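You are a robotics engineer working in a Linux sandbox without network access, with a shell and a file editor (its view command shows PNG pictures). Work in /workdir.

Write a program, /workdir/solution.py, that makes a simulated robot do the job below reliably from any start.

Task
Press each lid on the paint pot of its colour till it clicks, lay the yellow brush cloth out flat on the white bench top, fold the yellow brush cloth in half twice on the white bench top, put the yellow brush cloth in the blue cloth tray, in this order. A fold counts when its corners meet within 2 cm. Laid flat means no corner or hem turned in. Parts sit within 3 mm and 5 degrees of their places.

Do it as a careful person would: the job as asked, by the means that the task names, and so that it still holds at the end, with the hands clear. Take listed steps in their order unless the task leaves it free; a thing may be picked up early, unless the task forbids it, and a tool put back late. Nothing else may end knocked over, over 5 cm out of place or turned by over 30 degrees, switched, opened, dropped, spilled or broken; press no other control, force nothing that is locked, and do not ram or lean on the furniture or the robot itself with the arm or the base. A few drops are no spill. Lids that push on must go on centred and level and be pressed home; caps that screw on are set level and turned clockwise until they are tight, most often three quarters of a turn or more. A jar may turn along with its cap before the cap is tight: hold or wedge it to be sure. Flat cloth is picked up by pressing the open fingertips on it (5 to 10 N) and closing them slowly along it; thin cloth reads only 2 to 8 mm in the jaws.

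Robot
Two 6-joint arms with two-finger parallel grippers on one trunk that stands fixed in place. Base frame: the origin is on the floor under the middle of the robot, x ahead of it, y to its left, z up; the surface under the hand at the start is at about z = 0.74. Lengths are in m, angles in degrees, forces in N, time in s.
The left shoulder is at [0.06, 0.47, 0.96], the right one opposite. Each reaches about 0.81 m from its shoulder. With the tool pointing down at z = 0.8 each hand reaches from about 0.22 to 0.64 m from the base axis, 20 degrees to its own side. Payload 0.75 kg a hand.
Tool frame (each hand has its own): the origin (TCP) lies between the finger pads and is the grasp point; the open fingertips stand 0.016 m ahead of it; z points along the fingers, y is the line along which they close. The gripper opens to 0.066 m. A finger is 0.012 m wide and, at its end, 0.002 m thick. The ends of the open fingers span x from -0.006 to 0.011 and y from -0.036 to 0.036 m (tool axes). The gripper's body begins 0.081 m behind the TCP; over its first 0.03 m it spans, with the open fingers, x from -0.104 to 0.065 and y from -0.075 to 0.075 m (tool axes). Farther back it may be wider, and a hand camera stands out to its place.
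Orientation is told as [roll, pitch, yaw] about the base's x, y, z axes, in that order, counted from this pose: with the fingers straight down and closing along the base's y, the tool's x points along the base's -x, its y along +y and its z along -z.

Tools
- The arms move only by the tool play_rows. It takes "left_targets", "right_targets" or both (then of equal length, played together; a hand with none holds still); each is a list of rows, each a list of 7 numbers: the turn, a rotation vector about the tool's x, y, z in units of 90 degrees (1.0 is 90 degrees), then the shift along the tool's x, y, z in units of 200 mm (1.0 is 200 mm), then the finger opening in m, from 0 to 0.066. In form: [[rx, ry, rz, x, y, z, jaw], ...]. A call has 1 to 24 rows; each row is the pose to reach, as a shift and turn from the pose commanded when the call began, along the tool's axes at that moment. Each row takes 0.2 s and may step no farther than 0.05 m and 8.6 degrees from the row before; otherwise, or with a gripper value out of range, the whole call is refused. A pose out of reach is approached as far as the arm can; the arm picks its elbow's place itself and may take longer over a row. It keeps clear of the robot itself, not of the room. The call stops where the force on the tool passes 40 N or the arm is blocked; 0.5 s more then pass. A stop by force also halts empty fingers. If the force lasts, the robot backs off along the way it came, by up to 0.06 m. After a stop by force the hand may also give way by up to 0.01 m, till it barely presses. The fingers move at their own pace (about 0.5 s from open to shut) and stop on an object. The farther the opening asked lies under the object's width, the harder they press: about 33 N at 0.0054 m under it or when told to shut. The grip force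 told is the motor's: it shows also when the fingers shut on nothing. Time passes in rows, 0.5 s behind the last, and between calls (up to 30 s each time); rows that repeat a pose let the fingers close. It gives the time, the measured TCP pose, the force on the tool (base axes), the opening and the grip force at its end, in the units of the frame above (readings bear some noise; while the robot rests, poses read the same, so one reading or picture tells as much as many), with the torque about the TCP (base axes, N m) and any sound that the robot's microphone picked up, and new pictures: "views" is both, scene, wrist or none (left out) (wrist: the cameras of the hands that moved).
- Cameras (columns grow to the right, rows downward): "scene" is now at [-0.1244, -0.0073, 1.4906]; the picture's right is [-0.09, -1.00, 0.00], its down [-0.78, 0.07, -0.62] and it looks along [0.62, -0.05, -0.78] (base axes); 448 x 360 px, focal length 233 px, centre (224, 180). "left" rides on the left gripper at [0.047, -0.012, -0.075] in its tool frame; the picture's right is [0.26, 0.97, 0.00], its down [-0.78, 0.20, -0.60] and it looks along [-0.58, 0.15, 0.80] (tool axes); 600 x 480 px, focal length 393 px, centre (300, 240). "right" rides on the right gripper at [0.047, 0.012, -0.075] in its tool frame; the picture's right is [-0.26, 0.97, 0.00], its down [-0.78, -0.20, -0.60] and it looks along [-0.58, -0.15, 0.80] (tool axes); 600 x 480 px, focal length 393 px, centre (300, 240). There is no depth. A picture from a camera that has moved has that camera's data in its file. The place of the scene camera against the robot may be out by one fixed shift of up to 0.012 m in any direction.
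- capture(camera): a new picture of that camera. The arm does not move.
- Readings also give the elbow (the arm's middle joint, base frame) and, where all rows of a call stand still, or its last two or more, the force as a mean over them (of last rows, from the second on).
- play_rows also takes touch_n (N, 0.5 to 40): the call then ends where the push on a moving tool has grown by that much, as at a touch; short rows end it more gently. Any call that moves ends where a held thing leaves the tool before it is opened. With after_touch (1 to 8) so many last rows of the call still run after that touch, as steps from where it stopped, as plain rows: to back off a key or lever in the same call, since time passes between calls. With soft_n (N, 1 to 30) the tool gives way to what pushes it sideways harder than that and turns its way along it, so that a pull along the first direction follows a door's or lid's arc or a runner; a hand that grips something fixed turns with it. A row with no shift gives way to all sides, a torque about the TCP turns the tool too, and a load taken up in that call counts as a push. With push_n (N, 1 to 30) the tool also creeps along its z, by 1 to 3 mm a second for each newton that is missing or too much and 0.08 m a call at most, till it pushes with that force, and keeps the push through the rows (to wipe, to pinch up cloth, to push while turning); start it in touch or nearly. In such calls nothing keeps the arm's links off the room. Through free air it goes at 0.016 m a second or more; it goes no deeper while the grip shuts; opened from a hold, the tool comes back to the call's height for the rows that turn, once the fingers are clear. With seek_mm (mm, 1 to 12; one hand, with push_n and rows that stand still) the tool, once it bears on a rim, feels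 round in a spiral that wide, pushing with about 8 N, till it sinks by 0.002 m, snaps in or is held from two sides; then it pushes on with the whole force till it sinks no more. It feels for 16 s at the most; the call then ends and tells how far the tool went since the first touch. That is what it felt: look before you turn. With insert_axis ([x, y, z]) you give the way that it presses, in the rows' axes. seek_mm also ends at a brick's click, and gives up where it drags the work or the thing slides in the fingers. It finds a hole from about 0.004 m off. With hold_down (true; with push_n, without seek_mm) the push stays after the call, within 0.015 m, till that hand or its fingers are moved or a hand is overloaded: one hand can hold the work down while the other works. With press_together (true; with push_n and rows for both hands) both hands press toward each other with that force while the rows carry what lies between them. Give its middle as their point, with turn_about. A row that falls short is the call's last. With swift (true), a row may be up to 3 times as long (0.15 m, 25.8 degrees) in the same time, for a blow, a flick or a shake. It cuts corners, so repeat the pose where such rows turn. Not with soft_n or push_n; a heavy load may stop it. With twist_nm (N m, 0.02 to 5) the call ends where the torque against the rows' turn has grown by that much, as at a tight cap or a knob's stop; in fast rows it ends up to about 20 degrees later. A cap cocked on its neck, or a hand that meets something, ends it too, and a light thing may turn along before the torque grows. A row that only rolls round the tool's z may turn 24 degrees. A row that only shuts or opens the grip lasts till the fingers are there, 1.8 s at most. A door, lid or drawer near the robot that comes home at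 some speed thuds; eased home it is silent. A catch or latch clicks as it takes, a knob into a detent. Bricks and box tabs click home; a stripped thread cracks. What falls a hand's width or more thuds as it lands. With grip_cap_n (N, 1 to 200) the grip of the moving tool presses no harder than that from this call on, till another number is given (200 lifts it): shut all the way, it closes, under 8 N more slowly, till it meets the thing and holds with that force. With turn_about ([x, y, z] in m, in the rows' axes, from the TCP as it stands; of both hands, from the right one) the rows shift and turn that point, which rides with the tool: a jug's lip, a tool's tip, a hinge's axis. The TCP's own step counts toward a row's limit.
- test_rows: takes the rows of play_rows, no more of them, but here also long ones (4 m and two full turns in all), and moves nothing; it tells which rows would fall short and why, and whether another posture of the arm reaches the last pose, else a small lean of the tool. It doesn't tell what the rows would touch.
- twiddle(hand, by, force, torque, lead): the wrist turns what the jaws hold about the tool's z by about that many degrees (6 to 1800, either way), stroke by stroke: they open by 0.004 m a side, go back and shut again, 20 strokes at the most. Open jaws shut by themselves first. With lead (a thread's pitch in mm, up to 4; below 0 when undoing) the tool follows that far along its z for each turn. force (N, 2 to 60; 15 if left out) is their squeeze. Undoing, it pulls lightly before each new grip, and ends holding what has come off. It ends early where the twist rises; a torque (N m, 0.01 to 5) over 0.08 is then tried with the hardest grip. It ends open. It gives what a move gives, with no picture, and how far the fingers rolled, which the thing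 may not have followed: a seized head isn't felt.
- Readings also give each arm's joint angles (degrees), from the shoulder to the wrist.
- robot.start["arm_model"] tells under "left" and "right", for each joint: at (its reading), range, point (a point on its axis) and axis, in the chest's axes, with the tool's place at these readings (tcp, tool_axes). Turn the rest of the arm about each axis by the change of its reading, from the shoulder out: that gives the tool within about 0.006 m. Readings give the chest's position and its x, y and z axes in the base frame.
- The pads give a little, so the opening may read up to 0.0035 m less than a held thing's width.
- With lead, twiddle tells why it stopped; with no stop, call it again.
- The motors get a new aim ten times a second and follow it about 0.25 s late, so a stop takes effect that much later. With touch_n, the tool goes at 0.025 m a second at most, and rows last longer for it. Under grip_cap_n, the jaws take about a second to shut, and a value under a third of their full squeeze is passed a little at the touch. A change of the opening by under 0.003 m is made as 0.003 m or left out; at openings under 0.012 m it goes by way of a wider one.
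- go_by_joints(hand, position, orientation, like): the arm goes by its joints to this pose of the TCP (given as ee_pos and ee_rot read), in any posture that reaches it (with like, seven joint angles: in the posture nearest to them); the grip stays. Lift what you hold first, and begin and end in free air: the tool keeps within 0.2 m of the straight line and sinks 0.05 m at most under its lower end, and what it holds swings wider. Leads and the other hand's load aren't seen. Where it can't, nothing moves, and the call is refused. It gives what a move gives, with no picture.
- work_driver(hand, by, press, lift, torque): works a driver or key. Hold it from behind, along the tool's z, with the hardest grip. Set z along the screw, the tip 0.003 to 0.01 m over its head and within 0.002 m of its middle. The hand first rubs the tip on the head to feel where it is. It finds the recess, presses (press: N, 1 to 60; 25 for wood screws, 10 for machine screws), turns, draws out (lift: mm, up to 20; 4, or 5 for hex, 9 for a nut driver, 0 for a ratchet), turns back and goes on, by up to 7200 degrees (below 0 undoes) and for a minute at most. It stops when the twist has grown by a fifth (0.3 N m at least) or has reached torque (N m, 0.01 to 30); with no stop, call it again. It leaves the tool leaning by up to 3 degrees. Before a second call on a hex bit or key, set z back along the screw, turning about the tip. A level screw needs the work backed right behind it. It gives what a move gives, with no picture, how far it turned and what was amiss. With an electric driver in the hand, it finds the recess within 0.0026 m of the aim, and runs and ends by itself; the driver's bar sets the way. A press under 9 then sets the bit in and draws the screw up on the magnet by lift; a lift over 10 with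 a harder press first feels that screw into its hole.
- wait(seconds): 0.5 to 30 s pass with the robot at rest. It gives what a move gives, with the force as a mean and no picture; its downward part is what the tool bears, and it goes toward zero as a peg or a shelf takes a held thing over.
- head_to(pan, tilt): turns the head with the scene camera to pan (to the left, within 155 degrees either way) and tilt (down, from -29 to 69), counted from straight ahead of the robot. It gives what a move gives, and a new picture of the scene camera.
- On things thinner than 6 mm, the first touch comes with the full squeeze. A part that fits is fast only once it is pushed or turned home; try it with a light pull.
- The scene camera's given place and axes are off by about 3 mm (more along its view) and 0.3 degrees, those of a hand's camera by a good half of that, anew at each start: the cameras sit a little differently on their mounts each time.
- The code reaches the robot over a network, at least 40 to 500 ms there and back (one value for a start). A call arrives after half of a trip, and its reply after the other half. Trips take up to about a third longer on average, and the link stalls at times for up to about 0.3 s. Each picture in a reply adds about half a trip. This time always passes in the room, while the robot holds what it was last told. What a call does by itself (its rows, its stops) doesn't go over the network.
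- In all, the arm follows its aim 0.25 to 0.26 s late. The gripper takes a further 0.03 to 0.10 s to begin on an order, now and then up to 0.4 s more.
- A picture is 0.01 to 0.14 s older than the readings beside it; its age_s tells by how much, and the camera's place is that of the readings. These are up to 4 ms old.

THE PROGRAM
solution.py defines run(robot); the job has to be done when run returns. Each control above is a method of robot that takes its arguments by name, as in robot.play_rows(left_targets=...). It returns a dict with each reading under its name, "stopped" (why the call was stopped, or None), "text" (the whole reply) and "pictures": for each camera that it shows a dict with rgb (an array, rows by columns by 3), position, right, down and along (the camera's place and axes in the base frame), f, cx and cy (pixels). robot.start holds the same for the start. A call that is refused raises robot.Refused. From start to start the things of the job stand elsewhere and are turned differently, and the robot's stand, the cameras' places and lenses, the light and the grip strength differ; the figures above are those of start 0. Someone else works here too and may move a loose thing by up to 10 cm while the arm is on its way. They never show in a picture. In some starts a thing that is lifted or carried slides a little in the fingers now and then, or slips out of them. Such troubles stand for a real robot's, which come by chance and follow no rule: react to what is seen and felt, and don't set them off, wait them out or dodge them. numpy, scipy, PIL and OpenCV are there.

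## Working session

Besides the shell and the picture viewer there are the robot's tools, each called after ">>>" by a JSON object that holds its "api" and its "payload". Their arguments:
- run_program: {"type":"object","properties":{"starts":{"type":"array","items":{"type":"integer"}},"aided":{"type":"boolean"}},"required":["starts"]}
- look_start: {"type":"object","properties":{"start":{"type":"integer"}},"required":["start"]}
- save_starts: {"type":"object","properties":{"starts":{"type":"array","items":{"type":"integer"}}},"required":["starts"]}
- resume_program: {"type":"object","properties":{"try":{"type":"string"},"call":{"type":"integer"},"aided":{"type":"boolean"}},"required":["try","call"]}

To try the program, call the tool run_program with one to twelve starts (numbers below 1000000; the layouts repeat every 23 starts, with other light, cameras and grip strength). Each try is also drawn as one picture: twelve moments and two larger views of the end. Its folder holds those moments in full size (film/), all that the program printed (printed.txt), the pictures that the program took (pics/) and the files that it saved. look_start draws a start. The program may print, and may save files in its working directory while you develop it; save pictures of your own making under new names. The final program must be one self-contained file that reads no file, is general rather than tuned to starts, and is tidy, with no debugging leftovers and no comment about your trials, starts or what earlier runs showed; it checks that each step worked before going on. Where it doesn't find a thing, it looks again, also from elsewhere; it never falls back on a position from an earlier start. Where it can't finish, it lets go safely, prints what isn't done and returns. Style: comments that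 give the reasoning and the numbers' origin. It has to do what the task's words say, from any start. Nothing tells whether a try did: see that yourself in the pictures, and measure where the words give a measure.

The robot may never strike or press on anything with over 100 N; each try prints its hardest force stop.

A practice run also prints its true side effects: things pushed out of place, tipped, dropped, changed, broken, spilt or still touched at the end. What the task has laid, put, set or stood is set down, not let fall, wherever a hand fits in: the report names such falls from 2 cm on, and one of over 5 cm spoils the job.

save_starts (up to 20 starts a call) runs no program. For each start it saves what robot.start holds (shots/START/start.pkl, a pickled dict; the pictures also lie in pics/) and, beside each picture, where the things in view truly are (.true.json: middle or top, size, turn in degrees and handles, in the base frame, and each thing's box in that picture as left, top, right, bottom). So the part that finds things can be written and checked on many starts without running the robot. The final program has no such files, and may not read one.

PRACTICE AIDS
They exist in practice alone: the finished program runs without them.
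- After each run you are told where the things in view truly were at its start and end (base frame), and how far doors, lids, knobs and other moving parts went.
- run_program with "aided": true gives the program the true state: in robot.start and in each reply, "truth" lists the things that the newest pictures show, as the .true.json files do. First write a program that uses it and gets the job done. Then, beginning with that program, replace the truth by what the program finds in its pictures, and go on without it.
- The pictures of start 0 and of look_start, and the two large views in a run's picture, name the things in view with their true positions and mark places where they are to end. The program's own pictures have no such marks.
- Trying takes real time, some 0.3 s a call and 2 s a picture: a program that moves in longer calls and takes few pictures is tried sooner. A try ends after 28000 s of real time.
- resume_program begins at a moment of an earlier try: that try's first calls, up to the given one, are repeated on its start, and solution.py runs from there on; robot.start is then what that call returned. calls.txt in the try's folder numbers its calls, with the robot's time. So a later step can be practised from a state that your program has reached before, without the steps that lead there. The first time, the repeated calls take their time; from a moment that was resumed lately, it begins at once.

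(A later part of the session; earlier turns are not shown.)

```bash
cd /workdir && wc -l src/*.py dev/x20.py dev/xe.py dev/xf.py dev/trace.py && cat build.sh && cat src/00_head.py src/10_arm.py
```

```text
   200 src/00_head.py
   359 src/10_arm.py
   143 src/20_calib.py
   185 src/30_round.py
   208 src/40_lids.py
    81 src/50_see.py
    86 src/52_outline.py
   163 src/55_hold.py
   146 src/57_room.py
   200 src/60_unfold.py
   103 src/70_flat.py
   142 src/80_fold.py
    44 src/90_run.py
    47 dev/x20.py
    60 dev/xe.py
    26 dev/xf.py
    21 dev/trace.py
  2214 total
#!/bin/bash
# build.sh final | build.sh dev/xN.py [more files]
cd /workdir
if [ "$1" = final ]; then cat src/*.py > solution.py; else cat src/*.py dev/proxy.py dev/state.py "$@" > solution.py; fi
cat src/*.py > dev/sol.py; python3 -m py_compile solution.py; date
"""Lids on the paint pots; brush cloth spread, folded twice and put in its tray."""
import itertools
import re
from contextlib import suppress

import cv2
import numpy as np
from scipy import ndimage

BENCH_Z = 0.74    # height of the bench top, from the robot's description
TIP = 0.016       # the fingertips stand this far ahead of the TCP
OPEN = 0.066      # widest opening of the jaws
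UP = np.array([0.0, 0.0, 1.0])
FINGERS_DOWN = np.diag([-1.0, 1.0, -1.0])   # tool axes at roll = pitch = yaw = 0


class Setback(Exception):
    """An attempt at a step has failed; the message says why."""


# ---------------------------------------------------------------- geometry

def norm(v):
    return np.linalg.norm(v, axis=-1)


def unit(v):
    v = np.asarray(v, float)
    return v / np.maximum(norm(v), 1e-12)[..., None]


def turn(vector):
    """Rotation matrix of a rotation vector (radians)."""
    return cv2.Rodrigues(np.asarray(vector, float))[0]


def turn_vector(matrix):
    """Rotation vector of a matrix; unlike OpenCV's it is exact for tiny angles too."""
    skew = (matrix - matrix.T)[[2, 0, 1], [1, 2, 0]] / 2
    sine, cosine = norm(skew), (np.trace(matrix) - 1) / 2
    if cosine < -0.99:
        return cv2.Rodrigues(matrix)[0].ravel()
    return skew if sine < 1e-9 else skew * np.arctan2(sine, cosine) / sine


def heading(degrees):
    """Level unit vector at this angle from the base's x."""
    return np.array([np.cos(np.radians(degrees)), np.sin(np.radians(degrees)), 0.0])


def bearing(v):
    return float(np.degrees(np.arctan2(v[1], v[0])))


def wrap(degrees, period=360):
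    return (degrees + period / 2) % period - period / 2


def at_height(point, z):
    return np.array([point[0], point[1], z])


def tool_axes(yaw=0.0, tilt=0.0, toward=0.0):
    """Fingers down, closing across the bearing `yaw` (the way the hand's camera
    looks), then leaned by `tilt` so that they point out to the bearing `toward`."""
    return turn(np.radians(tilt) * heading(toward - 90)) @ turn(np.radians(yaw) * UP) @ FINGERS_DOWN


def lean_and_yaw(axes):
    """Split tool axes into the level rotation vector that leans the fingers, and the yaw."""
    across = np.cross(-UP, axes[:, 2])
    lean = unit(across) * np.arctan2(norm(across), -axes[2, 2])
    return lean, bearing(-(turn(-lean) @ axes)[:, 0])


def axes_from_reading(angles):
    roll, pitch, yaw = np.radians(angles)
    return turn([0, 0, yaw]) @ turn([0, pitch, 0]) @ turn([roll, 0, 0]) @ FINGERS_DOWN


def reading_from_axes(axes):
    m = axes @ FINGERS_DOWN
    return np.degrees([np.arctan2(m[2, 1], m[2, 2]), -np.arcsin(m[2, 0]), np.arctan2(m[1, 0], m[0, 0])])


def blur(image, sigma):
    return cv2.GaussianBlur(image, (0, 0), sigma)


def disc(radius):
    size = 2 * int(round(radius)) + 1
    return cv2.getStructuringElement(cv2.MORPH_ELLIPSE, (size, size))


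def grow(mask, radius):
    return cv2.dilate(mask.astype(np.uint8), disc(radius)) > 0


def shrink(mask, radius):
    return cv2.erode(mask.astype(np.uint8), disc(radius)) > 0


class Grid:
    """A plan of the bench: rows run along x, columns along y, `step` metres apart."""

    def __init__(self, x0, x1, y0, y1, step):
        self.origin, self.step = np.array([x0, y0]), step
        self.shape = (int((x1 - x0) / step), int((y1 - y0) / step))

    def cells(self, points):
        """(column, row) of points."""
        return ((np.asarray(points)[..., :2] - self.origin) / self.step)[..., ::-1]

    def points(self, cells, z=BENCH_Z):
        xy = np.asarray(cells, float)[..., ::-1] * self.step + self.origin
        return np.concatenate([xy, np.full(xy.shape[:-1] + (1,), z)], -1)

    def everywhere(self, z=BENCH_Z):
        return self.points(np.indices(self.shape)[::-1].transpose(1, 2, 0), z)

    def read(self, image, points, outside=0.0):
        cells = self.cells(points)
        return ndimage.map_coordinates(np.asarray(image, np.float32), [cells[..., 1], cells[..., 0]],
                                       order=1, cval=outside)


def once(method):
    """Keep what a method without arguments returns."""
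    def kept(self):
        known = self.__dict__.setdefault("known", {})
        if method not in known:
            known[method] = method(self)
        return known[method]
    return kept


class Picture:
    """A picture with its camera's place and axes (right, down, along) in the base frame."""

    def __init__(self, data, arm=None):
        self.rgb = np.asarray(data["rgb"])
        self.focal = data["f"]
        self.centre = np.array([data["cx"], data["cy"]]) - 0.5
        self.told = (np.array(data["position"], float), np.array([data["right"], data["down"], data["along"]]).T)
        self.position, self.axes = self.told
        self.arm = arm
        if arm is not None:
            self.joints, self.width = arm.q.copy(), arm.width
            self.correct(arm.error)

    def correct(self, error):
        """Move a hand camera from where it was read to where it is, given the arm's errors."""
        read_tcp, read_axes = self.arm.forward(self.joints)
        self.tip, self.tool = self.arm.true_pose(self.joints, error)
        self.position = self.tip + self.tool @ (read_axes.T @ (self.told[0] - read_tcp) + error[11:14] - TIP * UP)
        self.axes = self.tool @ turn(error[14:17]) @ read_axes.T @ self.told[1]

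    def pixels(self, points):
        local = (points - self.position) @ self.axes
        return local[..., :2] / np.maximum(local[..., 2:], 1e-3) * self.focal + self.centre

    def rays(self, pixels):
        flat = (np.asarray(pixels, float) - self.centre) / self.focal
        return np.concatenate([flat, np.ones(flat.shape[:-1] + (1,))], -1) @ self.axes.T

    def on_level(self, pixels, z=BENCH_Z):
        """Where the rays through these pixels meet the height z."""
        rays = self.rays(pixels)
        return self.position + rays * (z - self.position[2]) / np.minimum(rays[..., 2:], -1e-3)

    def from_above(self, image, grid, z=BENCH_Z):
        """`image` (of this picture's size) as a plan of the level z; 0 where it shows nothing."""
        pixels = self.pixels(grid.everywhere(z)).astype(np.float32)
        return cv2.remap(np.asarray(image, np.float32), pixels.clip(-9, 9999), None, cv2.INTER_LINEAR)

    @once
    def smooth(self):
        return blur(self.rgb.astype(np.float32), 0.7)

    @once
    def hidden(self):
        """1 where the hand's own open fingers are in the way."""
        if self.arm is None or self.width < OPEN / 2:
            return np.zeros(self.rgb.shape[:2], np.float32)
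        return self.arm.fingers.astype(np.float32)

    @once
    def balanced(self):
        """Colours as shares of the bench's white, which takes out exposure and colour cast.
        The bench fills the brightest part of every picture that is used."""
        image = self.rgb.astype(np.float32)
        least = blur(image, 1.5).min(2)
        low, high = np.percentile(least, [80, 97])
        return image / image[(least >= low) & (least <= high)].mean(0).clip(1)

    def tinted(self):
        """Colours freed of the camera's cast alone; this also serves where no bench is in view."""
        if self.arm is None:
            return self.balanced()
        return self.rgb.astype(np.float32) / self.arm.white


# ---------------------------------------------------------------- the arms

JOINTS = [0, 1, 3, 4, 5, 6]   # of the seven that are listed, the third doesn't move
UPPER_ARM, FOREARM, HAND = 0.306, 0.3, 0.2   # lengths from arm_model; the hand's is wrist to TCP
# Corners of the gripper's body from the fingertips, in tool axes, as described.
BODY = np.array([[x, y, -0.081 - TIP] for x in (-0.104, 0.065) for y in (-0.075, 0.075)])
# The hand as balls (x, y, z from the fingertips in tool axes, radius), taken from pictures of it:
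# fingers, their rail, the camera, the box opposite, and the wrist.
BALLS = np.array([[0, 0, -0.035, 0.028], [0.003, 0, -0.07, 0.04], [0, -0.055, -0.105, 0.028], [0, 0.055, -0.105, 0.028],
                  [0.052, 0, -0.1, 0.018], [-0.085, 0, -0.135, 0.033], [-0.01, 0, -0.13, 0.04], [0, 0, -0.18, 0.035],
                  [0, 0, -0.225, 0.04]])
ROBOT_FRONT, ROBOT_FRONT_TOP = 0.185, 0.94   # test_rows keeps those corners ahead of this x, up to this z
# How the soft joints answer, measured as command minus reading on the resting arm:
STIFFNESS = np.array([43.0, 265.0, 227.0, 10.0, 37.0, 10.4])   # N m per radian
FRICTION = np.radians([0.24, 0.65, 0.44, 0.0, 0.08, 0.3])      # lag behind the last movement
SAG = np.radians([0.0, 2.36, 1.7, 0.0, 6.0, 0.0])              # per metre of the hand's lever
# Spread of the errors in the readings: six joint zeros, shift (3) and lean (2) of the
# arm's foot, shift (3) and turn (3) of the camera on its mount. They follow the
# description: tool 2 to 6 degrees and some mm off, cameras about 2 mm and 0.2 degrees.
ERROR_SPREAD = np.r_[np.radians([1.5, 0.7, 0.9, 4, 3, 4]), 0.005, 0.005, 0.003, np.radians([0.3, 0.3]),
                     [0.0015] * 3, np.radians([0.2] * 3)]


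def balls(position, axes):
    return position + BALLS[:, :3] @ axes.T


def gap(first, second):
    """The room between two hands at these poses."""
    return (norm(balls(*first)[:, None] - balls(*second)) - BALLS[:, 3] - BALLS[:, 3:]).min()


class Arm:
    """One arm's kinematics and state. Joint vectors are motor readings in radians;
    poses are true ones, of the point between the fingertips, unless they come from forward()."""

    def __init__(self, side, start):
        model, chest = start["arm_model"][side], np.array(start["chest position"])
        self.side = side
        self.sign = 1 if side == "left" else -1
        self.at = np.radians(model["at"])[JOINTS]
        self.limits = np.radians(model["range"])[JOINTS]
        self.joint_axes = unit(np.array(model["axis"])[JOINTS])
        self.joint_points = np.array(model["point"])[JOINTS] + chest
        self.tcp = np.array(model["tcp"]) + chest
        self.tool = turn(turn_vector(np.array(model["tool_axes"]).T @ FINGERS_DOWN)) @ FINGERS_DOWN
        self.shoulder = self.joint_points[1]
        self.error = np.zeros(len(ERROR_SPREAD))
        self.read(start)
        self.aim = self.q.copy()             # joints that the arm is meant to stand at
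        self.command = self.forward(self.q)  # the pose that the next rows count from
        self.jaw = OPEN                      # opening asked for
        self.push = np.zeros(3)              # force that the tool is meant to press with
        self.white = self.fingers = None     # its camera's white, and the pixels of the open fingers

    def chain(self, q):
        """Each joint's axis and point, and the tool's pose, at joint angles q."""
        rotation, shift, axes, points = np.eye(3), np.zeros(3), [], []
        for axis, point, angle in zip(self.joint_axes, self.joint_points, q - self.at):
            axes.append(rotation @ axis)
            points.append(rotation @ point + shift)
            step = turn(axes[-1] * angle)
            rotation, shift = step @ rotation, step @ (shift - points[-1]) + points[-1]
        return np.array(axes), np.array(points), rotation @ self.tcp + shift, rotation @ self.tool

    def forward(self, q):
        return self.chain(q)[2:]

    def inverse(self, position, axes, q):
        """Joints near q that give this pose (Newton's method), or None."""
        for _ in range(25):
            joint_axes, points, tcp, tool = self.chain(q)
            miss = np.r_[position - tcp, turn_vector(axes @ tool.T)]
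            if norm(miss) < 1e-5:
                return q
            jacobian = np.hstack([np.cross(joint_axes, tcp - points), joint_axes]).T
            step = np.linalg.solve(jacobian.T @ jacobian + 1e-7 * np.eye(6), jacobian.T @ miss)
            q = q + step * min(1.0, 0.6 / max(abs(step)))
        return None

    def true_pose(self, q, error=None):
        error = self.error if error is None else error
        position, axes = self.forward(q + error[:6])
        lean = turn([error[9], error[10], 0])
        return self.shoulder + error[6:9] + lean @ (position + TIP * axes[:, 2] - self.shoulder), lean @ axes

    def joints_for(self, position, axes, near=None):
        """Readings at which the tool truly has this pose, or None if it is out of reach."""
        lean = turn([self.error[9], self.error[10], 0])
        position = self.shoulder + lean.T @ (position - self.shoulder - self.error[6:9])
        axes = lean.T @ axes
        position = position - TIP * axes[:, 2]
        wrist = position - HAND * axes[:, 2] - self.shoulder
        if norm(wrist) > UPPER_ARM + FOREARM - 0.004:
            return None
        if near is None:
            way = self.sign * bearing(wrist)
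            near = np.radians([-way, 20, 80, 0, 70, wrap(self.sign * bearing(axes[:, 1]) - self.sign * 90 - way)])
        q = self.inverse(position, axes, near + self.error[:6])
        if q is None:
            return None
        q = q - self.error[:6]
        room = np.radians(2)   # left for the sag and friction allowances
        return q if np.all((q > self.limits[:, 0] + room) & (q < self.limits[:, 1] - room)) else None

    def reaches(self, position, fingers):
        """Whether the tips can be at `position` with the fingers along these directions, short of a
        straight elbow, with the upper arm within 77 degrees of upright (its stop is at 81) and the
        wrist bent by less than 115 (its stop is at 126)."""
        wrist = position - (HAND + TIP) * fingers - self.shoulder - self.error[6:9]
        span = norm(wrist)
        bend = np.arccos(np.clip((UPPER_ARM ** 2 + span ** 2 - FOREARM ** 2) / (2 * UPPER_ARM * span), -1, 1))
        slope = np.arctan2(norm(wrist[..., :2]), wrist[..., 2])
        along = (unit(wrist[..., :2]) * fingers[..., :2]).sum(-1) * np.sin(slope + bend) + fingers[..., 2] * np.cos(slope + bend)
        return (span < 0.595) & (slope - bend < np.radians(77)) & (along > np.cos(np.radians(115)))

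    def can(self, position, axes):
        """Whether the hand can take this pose, with its body clear of the robot's own, the wrist's
        roll short of its stops, and the wrist bent: rows can't lead through a straight one."""
        body = position + BODY @ axes.T
        clear = np.all((body[:, 0] > ROBOT_FRONT) | (body[:, 2] > ROBOT_FRONT_TOP))
        rolled = abs(wrap(lean_and_yaw(axes)[1] - self.outward(position)))
        if not (clear and rolled < 150 and self.reaches(position, axes[:, 2])):
            return False
        q = self.joints_for(position, axes)
        return q is not None and q[4] > np.radians(14)

    def leaned_to_reach(self, position, axes):
        """`axes` leaned outward by the least that brings `position` within reach, or None."""
        pivot, fingers = heading(self.outward(position) - 90), axes[:, 2]
        angles = np.radians(np.arange(0, 90, 0.5))[:, None]
        leaned = (fingers * np.cos(angles) + np.cross(pivot, fingers) * np.sin(angles)
                  + pivot * (pivot @ fingers) * (1 - np.cos(angles)))
        fine = self.reaches(position, leaned)
        return turn(pivot * angles[fine.argmax()]) @ axes if fine.any() else None

    def command_for(self, q, moving=0.0, push=np.zeros(3)):
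        """The pose to ask for so that the soft joints end up at q, pressing with `push`."""
        axes, points, tcp, tool = self.chain(q)
        weight = np.cross(tcp - 0.14 * tool[:, 2] - points, -UP)
        pressing = np.cross(tcp + TIP * tool[:, 2] - points, push)
        return self.forward(q - SAG * (axes * weight).sum(1) + FRICTION * moving
                            + (axes * pressing).sum(1) / STIFFNESS)

    def as_numbers(self, position, axes, jaw, push, before=None):
        """Position (3), lean (3), yaw, jaw and push (3) in one vector that can be interpolated.
        The yaw is kept within half a turn of the arm's own bearing, as the wrist's roll is."""
        numbers = np.zeros(11) if before is None else before.copy()
        for part, value in ((slice(0, 3), position), (7, jaw), (slice(8, 11), push)):
            if value is not None:
                numbers[part] = value
        if axes is not None:
            numbers[3:6], yaw = lean_and_yaw(axes)
            numbers[6] = np.radians(self.outward(numbers) + wrap(yaw - self.outward(numbers)))
        return numbers

    def read(self, reply):
        key = self.side + "_"
        # The pose is told more finely than the joints are.
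        told = np.radians(reply[key + "joint angles"])[JOINTS]
        fine = self.inverse(np.array(reply[key + "ee_pos"]), axes_from_reading(reply[key + "ee_rot"]), told)
        self.q = fine if fine is not None and max(abs(fine - told)) < 0.05 else told
        self.width = reply[key + "width"]
        self.force = np.array(reply.get(key + "mean force", reply[key + "force"]))

    @property
    def position(self):
        return self.true_pose(self.q)[0]

    @property
    def axes(self):
        return self.true_pose(self.q)[1]

    @property
    def aimed(self):
        return self.true_pose(self.aim)

    def outward(self, point):
        """Bearing of a point as seen from the shoulder."""
        return bearing(np.asarray(point)[:2] - self.shoulder[:2])


class Way:
    """A waypoint; what is left out stays as it was."""

    def __init__(self, position=None, axes=None, jaw=None, push=None):
        self.position, self.axes, self.jaw, self.push = position, axes, jaw, push


class Rig:
    """The robot, moved and read in true base coordinates."""

    def __init__(self, robot):
        self.robot = robot
        self.left, self.right = self.arms = [Arm(side, robot.start) for side in ("left", "right")]
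        self.reply = robot.start
        self.heard = ""

    def other(self, arm):
        return self.right if arm is self.left else self.left

    def take(self, reply):
        self.reply = reply
        self.heard += str(reply.get("heard", ""))
        for arm in self.arms:
            arm.read(reply)
        return reply

    def wait(self, seconds=0.5):
        self.take(self.robot.wait(seconds=seconds))

    def look(self, arm=None):
        """A picture from this arm's camera, or from the scene camera."""
        name = arm.side if arm else "scene"
        return Picture(self.robot.capture(camera=name)["pictures"][name], arm)

    def swing(self, arm, position, axes):
        """Go by the joints, through free air. This also tells exactly what is commanded."""
        position = np.asarray(position, float)
        axes = arm.leaned_to_reach(position, axes)
        q = None if axes is None else arm.joints_for(position, axes)
        if q is None:
            raise Setback("a pose is out of reach")
        self.swing_to(arm, q, 2)

    def keep_apart(self, paths):
        """The robot lets its hands run into each other, so their paths ({arm: joints}) are checked here."""
        steps = max(map(len, paths.values()))
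        poses = [[arm.aimed] + [arm.true_pose(q) for q in paths[arm]] if arm in paths else [arm.aimed] * (steps + 1)
                 for arm in self.arms]
        gaps = [gap(*pair) for pair in zip(*poses)]
        if min(gaps) < min(0.004, gaps[0] - 0.002):
            raise Setback("the hands would touch each other")

    def swing_to(self, arm, q, halvings):
        self.keep_apart({arm: np.linspace(arm.aim, q, 20)})
        command = arm.command_for(q)
        like = np.zeros(7)
        like[JOINTS] = np.degrees(q)
        try:
            self.take(self.robot.go_by_joints(hand=arm.side, position=command[0].tolist(),
                                              orientation=reading_from_axes(command[1]).tolist(), like=like.tolist()))
        except self.robot.Refused as refusal:
            if not halvings:
                raise Setback(str(refusal)) from refusal
            # A wide arc is refused for straying from the straight line; its halves stray less.
            self.swing_to(arm, (arm.aim + q) / 2, halvings - 1)
            self.swing_to(arm, q, halvings - 1)
        arm.aim, arm.command, arm.push = q, command, np.zeros(3)

    def move(self, ways, speed=0.15, **options):
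        """Lead one or both arms ({arm: [Way, ...]}) along straight lines, in step with each
        other; a hand leans outward where it must to reach."""
        rows = {arm: [] for arm in ways}
        joints = {arm: arm.aim for arm in ways}
        moving = {arm: np.zeros(6) for arm in ways}
        state = {arm: arm.as_numbers(*arm.aimed, arm.jaw, arm.push) for arm in ways}
        for leg in zip(*ways.values()):
            goal = {arm: arm.as_numbers(way.position, way.axes, way.jaw, way.push, state[arm])
                    for arm, way in zip(ways, leg)}
            change = np.abs([goal[arm] - state[arm] for arm in ways])
            # A row lasts 0.2 s. It turns by 6 degrees and adds 3 N at most; in slow moves the
            # jaws go 6 mm a row.
            count = int(np.ceil(max(norm(change[:, :3]).max() / (0.2 * speed), norm(change[:, 3:7]).max() / 0.105,
                                    change[:, 7].max() / 0.006 * (speed < 0.1), change[:, 8:].max() / 3, 0.5)))
            for arm in ways:
                for now in np.linspace(state[arm], goal[arm], count + 1)[1:]:
                    axes = arm.leaned_to_reach(now[:3], turn(now[3:6]) @ turn(now[6] * UP) @ FINGERS_DOWN)
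                    q = None if axes is None else arm.joints_for(now[:3], axes, joints[arm])
                    if q is None:
                        raise Setback("a pose is out of reach")
                    # Friction turns round within about 0.15 degrees of a joint's movement.
                    moving[arm] = np.clip(moving[arm] + (q - joints[arm]) / np.radians(0.15), -1, 1)
                    joints[arm] = q
                    rows[arm].append((arm.command_for(q, moving[arm], now[8:]), now[7], q, now[8:]))
            state = goal
        self.keep_apart({arm: [row[2] for row in played] for arm, played in rows.items()})
        # Let the arm catch up, then drop the friction allowance, or it would creep on.
        for arm, played in rows.items():
            _, jaw, q, push = played[-1]
            played += [played[-1], (arm.command_for(q, 0.0, push), jaw, q, push)]
        self.play(rows, **options)

    def play(self, rows, **options):
        """Play rows of (commanded pose, jaw, aimed joints, push), 24 to a call."""
        while any(rows.values()):
            rows = self.within_limits(rows, 3 if options.get("swift") else 1)
            targets = {}
            for arm, played in rows.items():
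                origin, frame = arm.command
                targets[arm.side + "_targets"] = [
                    [*(turn_vector(frame.T @ axes) / (np.pi / 2)).tolist(),
                     *(frame.T @ (position - origin) / 0.2).tolist(), float(np.clip(jaw, 0, OPEN))]
                    for (position, axes), jaw, _, _ in played[:24]]
            reply = self.take(self.robot.play_rows(**targets, **options))
            # A call also ends when the fingers lose touch with something. That is no reason to
            # stay there; what they hold is told by their opening afterwards.
            lost = re.search(r"row (\d+).*left the tool", reply["stopped"] or "")
            done = int(lost[1]) if lost else 24
            for arm, played in rows.items():
                arm.command, arm.jaw, arm.aim, arm.push = played[:done][-1]
                if reply["stopped"]:
                    arm.command = arm.forward(arm.q)
            if not lost and (reply["stopped"] or "out of reach" in reply["text"]):
                for arm in rows:
                    arm.aim, arm.command, arm.push = arm.q.copy(), arm.forward(arm.q), np.zeros(3)
                raise Setback(reply["stopped"] or "an arm couldn't follow its path")
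            rows = {arm: played[min(done, len(played) - bool(lost)):] for arm, played in rows.items()}

    @staticmethod
    def within_limits(rows, factor):
        """Split rows that would step farther than the 0.05 m and 8.6 degrees allowed."""
        out = {arm: [] for arm in rows}
        before = {arm: arm.command for arm in rows}
        for step in zip(*rows.values()):
            change = {arm: (row[0][0] - before[arm][0], turn_vector(before[arm][1].T @ row[0][1]))
                      for arm, row in zip(rows, step)}
            count = int(max(max(norm(shift) / 0.049, np.degrees(norm(twist)) / 8.4)
                            for shift, twist in change.values()) / factor) + 1
            for arm, row in zip(rows, step):
                (position, axes), (shift, twist) = before[arm], change[arm]
                out[arm] += [((position + shift * k / count, axes @ turn(twist * k / count)), *row[1:])
                             for k in range(1, count + 1)]
                before[arm] = row[0]
        return out

    def go(self, arm, position=None, axes=None, jaw=None, push=None, **options):
        self.move({arm: [Way(position, axes, jaw, push)]}, **options)

    def open(self, *arms):
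        """Open the jaws where they are, whatever the pose."""
        self.play({arm: [(arm.command, OPEN, arm.aim, np.zeros(3))] * 3 for arm in arms})

    def shift(self, arm, vector, **options):
        self.go(arm, arm.aimed[0] + np.asarray(vector), **options)

    def rise(self, arm, height, **options):
        if arm.aimed[0][2] < height - 0.001:
            self.go(arm, at_height(arm.aimed[0], height), **options)

    def travel(self, arm, position, axes, height, jaw=None, speed=0.15):
        """Up to `height` at least, across, and down to `position`."""
        start = arm.aimed[0]
        self.move({arm: [Way(at_height(start, max(height, start[2]))),
                                Way(at_height(position, max(height, position[2])), axes, jaw), Way(position)]}, speed)

    def settle(self, *arms, within=0.001):
        """Nudge joints that friction has left short of their aim."""
        for _ in range(3):
            if all(norm(arm.position - arm.aimed[0]) < within for arm in arms):
                return
            rows = {}
            for arm in arms:
                moving = np.clip((arm.aim - arm.q) / np.radians(0.12), -1.15, 1.15)
                rows[arm] = [(arm.command_for(arm.aim, share * moving), arm.jaw, arm.aim, np.zeros(3))
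                             for share in (1, 1, 1, 0)]
            self.play(rows)
```

```bash
cd /workdir && cat src/55_hold.py src/57_room.py
```

```text
# ---------------------------------------------------------------- handling cloth

OVER_ALL = 0.83   # fingertips at this height clear the pots and the heaped cloth


def facing(arm, point, lean=0.0, aside=0.0):
    """Tool axes with fingers and camera turned outward, toward `point`."""
    way = arm.outward(point) + aside
    return tool_axes(way, lean, way)


def side_on(arm, inward):
    """Closing along x, so that the jaws lie in the plane of a cloth that hangs between the hands,
    with the fingers leaning toward the other hand."""
    return tool_axes(-90 * arm.sign, inward, -90 * arm.sign)


def on_bench(point, axes):
    """Fingertip position at which the lowest edge of the leaning fingertips touches `point`."""
    edge = np.interp(-axes[2, 0], [-0.1, 0.1], [-0.006, 0.011])
    return at_height(point, BENCH_Z + 0.001) - edge * axes[:, 0]


def grips(arm, point, yaws, leans=(0, 5, 10, -10, 15, -15, 20, -20, 25, 30, 35, 40, 45)):
    """The poses for pinching at `point`, the most upright first. The hand leans only about
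    its closing line, so that both fingertips touch."""
    for lean, yaw in itertools.product(leans, yaws):
        axes = tool_axes(yaw, lean, yaw)
        if arm.can(on_bench(point, axes), axes):
            yield on_bench(point, axes), axes


def first(poses):
    for pose in poses:
        return pose
    raise Setback("the cloth is out of reach")


def grip_along(arm, point, closing, **options):
    """The pose that closes along this direction at `point`, with the camera looking outward."""
    outward = arm.outward(point)
    yaw = outward + wrap(bearing(closing) + 90 - outward, 180)
    return first(pose for off in (0, 6, -6, 12, -12, 20, -20) for pose in grips(arm, point, [yaw + off], **options))


def holding(arm, least=0.00015):
    """Shut on nothing the jaws read 0, on a mere edge some tenths of a mm, on a layer 1 to 2 mm."""
    return arm.jaw == 0 and arm.width > least


def still_held(*arms):
    if not all(map(holding, arms)):
        raise Setback("the cloth isn't in the fingers")


def hover(rig, holds, jaw):
    """Bring the fingertips just over the poses {arm: (position, axes)}."""
    rig.move({arm: [Way(at_height(arm.aimed[0], max(arm.aimed[0][2], OVER_ALL))),
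                    Way(at_height(position, OVER_ALL), axes, jaw), Way(position + 0.02 * UP)]
              for arm, (position, axes) in holds.items()})
    rig.settle(*holds, within=0.0015)


def pinch(rig, holds, force=7.0, opening=OPEN, toward=None):
    """Press the open fingertips on the cloth and shut them slowly, pressing 2 N harder as the cloth
    gathers. It is too stiff to buckle over less than about 5 cm, so the jaws open wide. With `toward`
    ({arm: direction}) the hands follow their jaws, so that the finger on that side stands still."""
    hover(rig, holds, opening)
    rig.move({arm: [Way(position), Way(push=-force * UP)] for arm, (position, _) in holds.items()}, speed=0.04)
    slide = {arm: opening / 2 * unit(at_height(axes[:, 1], 0)) * np.sign(axes[:, 1] @ toward[arm]) if toward else 0
             for arm, (_, axes) in holds.items()}
    count = int(round(opening / 0.006))
    # The arm follows its aim one row later than the jaws do.
    rig.move({arm: [Way(position + min(1, (k + 1) / count) * slide[arm], jaw=opening * (1 - k / count),
                        push=-(force + 2 * k / count) * UP) for k in range(count + 1)]
              for arm, (position, _) in holds.items()})
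    rig.move({arm: [Way(push=0 * UP), Way(position + slide[arm] + 0.015 * UP)]
              for arm, (position, _) in holds.items()}, speed=0.05)


def stroke(arm, room, choices):
    """Poses along the first of these strokes (from, to) that a hand can make. It leans only where
    it must, for a leaning hand's camera comes as low as the pots."""
    for start, end in choices:
        paths = [[next(grips(arm, point, [yaw]), None) for point in np.linspace(start, end, 4)]
                 for yaw in arm.outward((start + end) / 2) + np.array([0, 30, -30, 60, -60])]
        paths = [path for path in paths if all(path)]
        if paths and (room is None or room.is_clear(np.linspace(start, end, 12), 0.03)):
            return min(paths, key=lambda path: max(axes[2, 2] for _, axes in path))
    raise Setback("the cloth is out of reach")


def drag(rig, strokes, force=5.0):
    """Slide the cloth under shut fingertips, which grip it better than the bench does."""
    hover(rig, {arm: path[0] for arm, path in strokes.items()}, 0.004)
    rig.move({arm: [Way(path[0][0]), Way(push=-force * UP), *(Way(*pose) for pose in path[1:]),
                    Way(push=0 * UP), Way(path[-1][0] + 0.02 * UP)] for arm, path in strokes.items()}, speed=0.06)


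def abreast(rig, apart, inward=15.0):
    """A stance: for each hand its place from the middle between them, and its axes."""
    return {arm: (arm.sign * apart / 2 * LEFT, side_on(arm, inward)) for arm in rig.arms}


def turned(stance, rotation):
    return {arm: (rotation @ offset, rotation @ axes) for arm, (offset, axes) in stance.items()}


def lead(rig, *stations, **options):
    """Lead the hands through stations of (middle, stance)."""
    rig.move({arm: [Way(np.array(middle) + stance[arm][0], stance[arm][1]) for middle, stance in stations]
              for arm in stations[0][1]}, **options)


def lay(rig, stance, start, end, length, level=BENCH_Z):
    """Lower a cloth that hangs by `length`, so that it lands at `start` and trails behind the hands.
    Their path bulges (a superellipse of power 1.4), which draws the part that has landed taut."""
    start, end = at_height(start, level), at_height(end, level)
    path = [(start + (end - start) * max(1 - share ** 1.4, 0) ** (1 / 1.4) + share * length * UP, stance)
            for share in (1 + 0.03 / length, 1, 0.95, 0.85, 0.7, 0.5, 0.3, 0.16)]
    lead(rig, path[0])
    rig.wait(1)
    still_held(*stance)
    lead(rig, *path[1:], speed=0.12)


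def lift_off(rig, *arms, jaw=0.03):
    """Open, and draw the fingers back along their own length."""
    rig.move({arm: [Way(jaw=jaw), Way(arm.aimed[0] - 0.05 * arm.aimed[1][:, 2])] for arm in arms}, speed=0.1)
    rig.move({arm: [Way(at_height(arm.aimed[0], max(arm.aimed[0][2], 0.88)), jaw=OPEN)] for arm in arms})


def put_down(rig, lane):
    """Lay whatever the hands hold in the lane, and take them away."""
    holders = [arm for arm in rig.arms if holding(arm)]
    with suppress(Setback):
        if len(holders) == 2:
            stance = abreast(rig, 0.2, 20)
            lead(rig, ([0.4, lane, 1.05], stance), ([0.48, lane, 0.8], stance))
        elif holders:
            arm = holders[0]
            park(rig, rig.other(arm))
            # Its tail lands first and stays clear of the heap, to be picked up by again.
            rig.rise(arm, 1.0)
            rig.swing(arm, [0.33, lane, 1.23], facing(arm, [0.33, lane]))
            rig.go(arm, [0.52, lane + 0.02 * arm.sign, 0.79], facing(arm, [0.52, lane], 10))
    with suppress(Setback):
        rig.open(*rig.arms)
    for arm in rig.arms * 2:   # one may be in the other's way at first
        with suppress(Setback):
            park(rig, arm)


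def look_at_cloth(rig, lane):
    """Each hand's fingers hide a part that the other sees; the scene camera fills in the rest."""
    rig.move({arm: [Way(at_height(arm.aimed[0], max(arm.aimed[0][2], 0.9)), jaw=OPEN)] for arm in rig.arms})
    for arm in sorted(rig.arms, key=lambda arm: -arm.sign * (arm.aimed[0][1] - lane)):
        rig.swing(arm, [0.38, lane + arm.sign * 0.3, 1.04], side_on(arm, -10))
    rig.wait()
    mask, seen = cloth_plan([rig.look(arm) for arm in rig.arms])
    return Outline(mask | (cloth_plan([rig.look()])[0] & ~seen))


# ---------------------------------------------------------------- room on the bench
# The cloth is spread in a lane between the board and the tray that is hardly wider than itself.
# What stands in that lane is slid aside, and put back at the end.

PITCH, STRIP_END = 0.06, 0.03   # from pot to pot, and from an end pot's middle to the strip's end
BOARD_LEVEL, BOARD_LENGTH = 0.749, 0.26
TRAY_FLOOR, TRAY_RIM, TRAY_SIZE = 0.744, 0.764, np.array([0.23, 0.29])


def uncover_pots(rig):
    """Find lids and pots, after dragging the heaped cloth off the strip if it lies on it.
    Returns them, and the pictures."""
    for drags_left in (3, 2, 1, 0):
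        pictures = survey(rig)
        lids, pots = lids_and_pots(pictures)
        with suppress(Setback):
            outline = look_at_cloth(rig, -0.05)
            # A pot that doesn't show may be under the cloth, next to one that does.
            reach = 0.028 + PITCH * (len(pots) < len(COLOURS))
            if drags_left and any(norm((outline.points - pot.top)[:, :2]).min() < reach for pot in pots.values()):
                drag(rig, {rig.right: stroke(rig.right, None, [(outline.widest(), outline.widest() - 0.07 * LEFT)])})
                park(rig, rig.right)
                continue
        park(rig, rig.right)
        return lids, pots, pictures


def board_edge(rig, pictures):
    """The y of the board's right edge; if no board shows from anywhere, none is in the way."""
    for aside in (-0.06, 0.04, None):
        board = box_in(pictures, is_wood, BOARD_LEVEL, (-0.1, 0.55))
        if aside is None or board is not None and abs(np.ptp(board[:, 1]) - BOARD_LENGTH) < 0.04:
            return np.inf if board is None else board[:, 1].min()
        pictures = pictures + survey(rig, aside)
        park(rig, rig.left)


class Tray:
    """The tray, as the right hand sees it from the front and from the left."""

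    def __init__(self, rig):
        arm, self.pictures = rig.right, []
        for hand in rig.arms:
            park(rig, hand)
        corners = box_in([rig.look()], is_blue, TRAY_RIM, (-0.8, 0.0))
        for yaws in ((0, -90), (-45, 45), (60, -20)):
            middle = at_height(arm.aimed[0] + 0.12 * AHEAD if corners is None else corners.mean(0), 1.04)
            # The camera looks past the fingers at what lies 0.2 m ahead of them.
            self.pictures += look_from(rig, arm, [(middle - 0.19 * heading(yaw), tool_axes(yaw, -10, yaw)) for yaw in yaws])
            corners = box_in(self.pictures, is_blue, TRAY_RIM, (-0.8, 0.0))
            if has_size(corners, TRAY_SIZE, 0.03):
                break
        else:
            raise Setback("the tray isn't seen")
        self.middle, self.left_end = corners.mean(0), corners[:, 1].max()
        short = min(np.diff(corners[:3], axis=0), key=norm)
        self.rightward = unit(short) * -np.sign(short[1])   # along its short sides

    def inside(self, points):
        """How far points lie inside the rim; below 0 outside."""
        offsets = (points - self.middle) @ np.array([self.rightward, np.cross(UP, self.rightward)]).T
        return (TRAY_SIZE / 2 - abs(offsets)).min(-1)

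    def push(self, rig, distance):
        """Slide it to the right, or back, by its right wall; two spread fingertips keep it from turning."""
        arm, way = rig.right, np.sign(distance) * self.rightward
        wall = at_height(self.middle + TRAY_SIZE[0] / 2 * self.rightward, TRAY_FLOOR + 0.008)
        rig.travel(arm, wall - 0.03 * way, tool_axes(bearing(-self.rightward)), OVER_ALL, OPEN)
        end = wall + (abs(distance) - 0.01) * way   # the fingers' and the wall's thickness
        rig.move({arm: [Way(end), Way(end - 0.01 * way), Way(at_height(end - 0.01 * way, OVER_ALL))]}, speed=0.04)


class Room:
    """The lane, and what has been moved to make it."""

    def __init__(self, pots, board):
        self.pots, self.board = pots, board
        self.strip_shift = np.zeros(3)
        self.tray = self.tray_home = None

    @property
    def strip_end(self):
        return min(pot.top[1] for pot in self.pots.values()) - STRIP_END

    @property
    def left(self):
        return min(self.board, self.strip_end)

    @property
    def lane(self):
        """The y of its middle. It leaves 3 cm beside the cloth, whose left edge the right hand has to reach."""
        return min(self.left - SHORT / 2 - 0.03, -0.06)

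    def is_clear(self, points, margin=0.015):
        """Whether fingertips along these points stay off the strip and the tray's rim."""
        off_pots = all(norm((points - pot.top)[:, :2]).min() > 0.045 for pot in self.pots.values())
        return off_pots and abs(self.tray.inside(points)).min() > margin

    def slide_strip(self, rig, shift):
        """Lead it by a lid near its middle; lifting by 1 mm spares the board the arm's weight."""
        arm = rig.left
        colour, pot = sorted(self.pots.items(), key=lambda item: item[1].top[1])[-2]
        park(rig, rig.right)
        for _ in range(3):
            lid = measure_lid(rig, arm, colour, Round(LID, pot.top + LID_SINK * pot.axis, pot.axis))
            if lid and grip_lid(rig, arm, lid, np.eye(3), -90, self.pots.values(), 0.001) is not None:
                break
        else:
            raise Setback("the strip of pots couldn't be moved")
        start = arm.position
        rig.shift(arm, shift, speed=0.05)
        moved = at_height(arm.position - start, 0) * holds_lid(arm)
        let_go(rig, arm)
        park(rig, arm)
        self.strip_shift += moved
        for pot in self.pots.values():
            pot.top = pot.top + moved

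    def clear(self, rig):
        if self.board - 0.2 < self.strip_end < self.board - 0.02:
            # Along itself till it ends with the board, and 1 cm in from the board's far edge.
            self.slide_strip(rig, (self.board + 0.005 - self.strip_end) * LEFT - 0.01 * AHEAD)
        for pushes_left in (2, 1, 0):
            try:
                self.tray = Tray(rig)
            except Setback:
                if self.tray is None:
                    raise
                return   # the cloth lies over it
            self.tray_home = self.tray.middle if self.tray_home is None else self.tray_home
            lack = self.tray.left_end - (self.lane - SHORT / 2 - 0.055)
            if lack < 0.012 or not pushes_left:
                return
            self.tray.push(rig, lack)

    def restore(self, rig):
        """Slide back what has come 3 cm or more off its place."""
        if norm(self.strip_shift) > 0.03:   # 1 cm short, for it may have been about to tip off the board
            self.slide_strip(rig, 0.01 * unit(self.strip_shift) - self.strip_shift)
        for _ in range(2):
            off = 0.0 if self.tray is None else (self.tray.middle - self.tray_home) @ self.tray.rightward
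            if off > 0.03:
                self.tray.push(rig, 0.005 - off)
                self.tray = Tray(rig)
```

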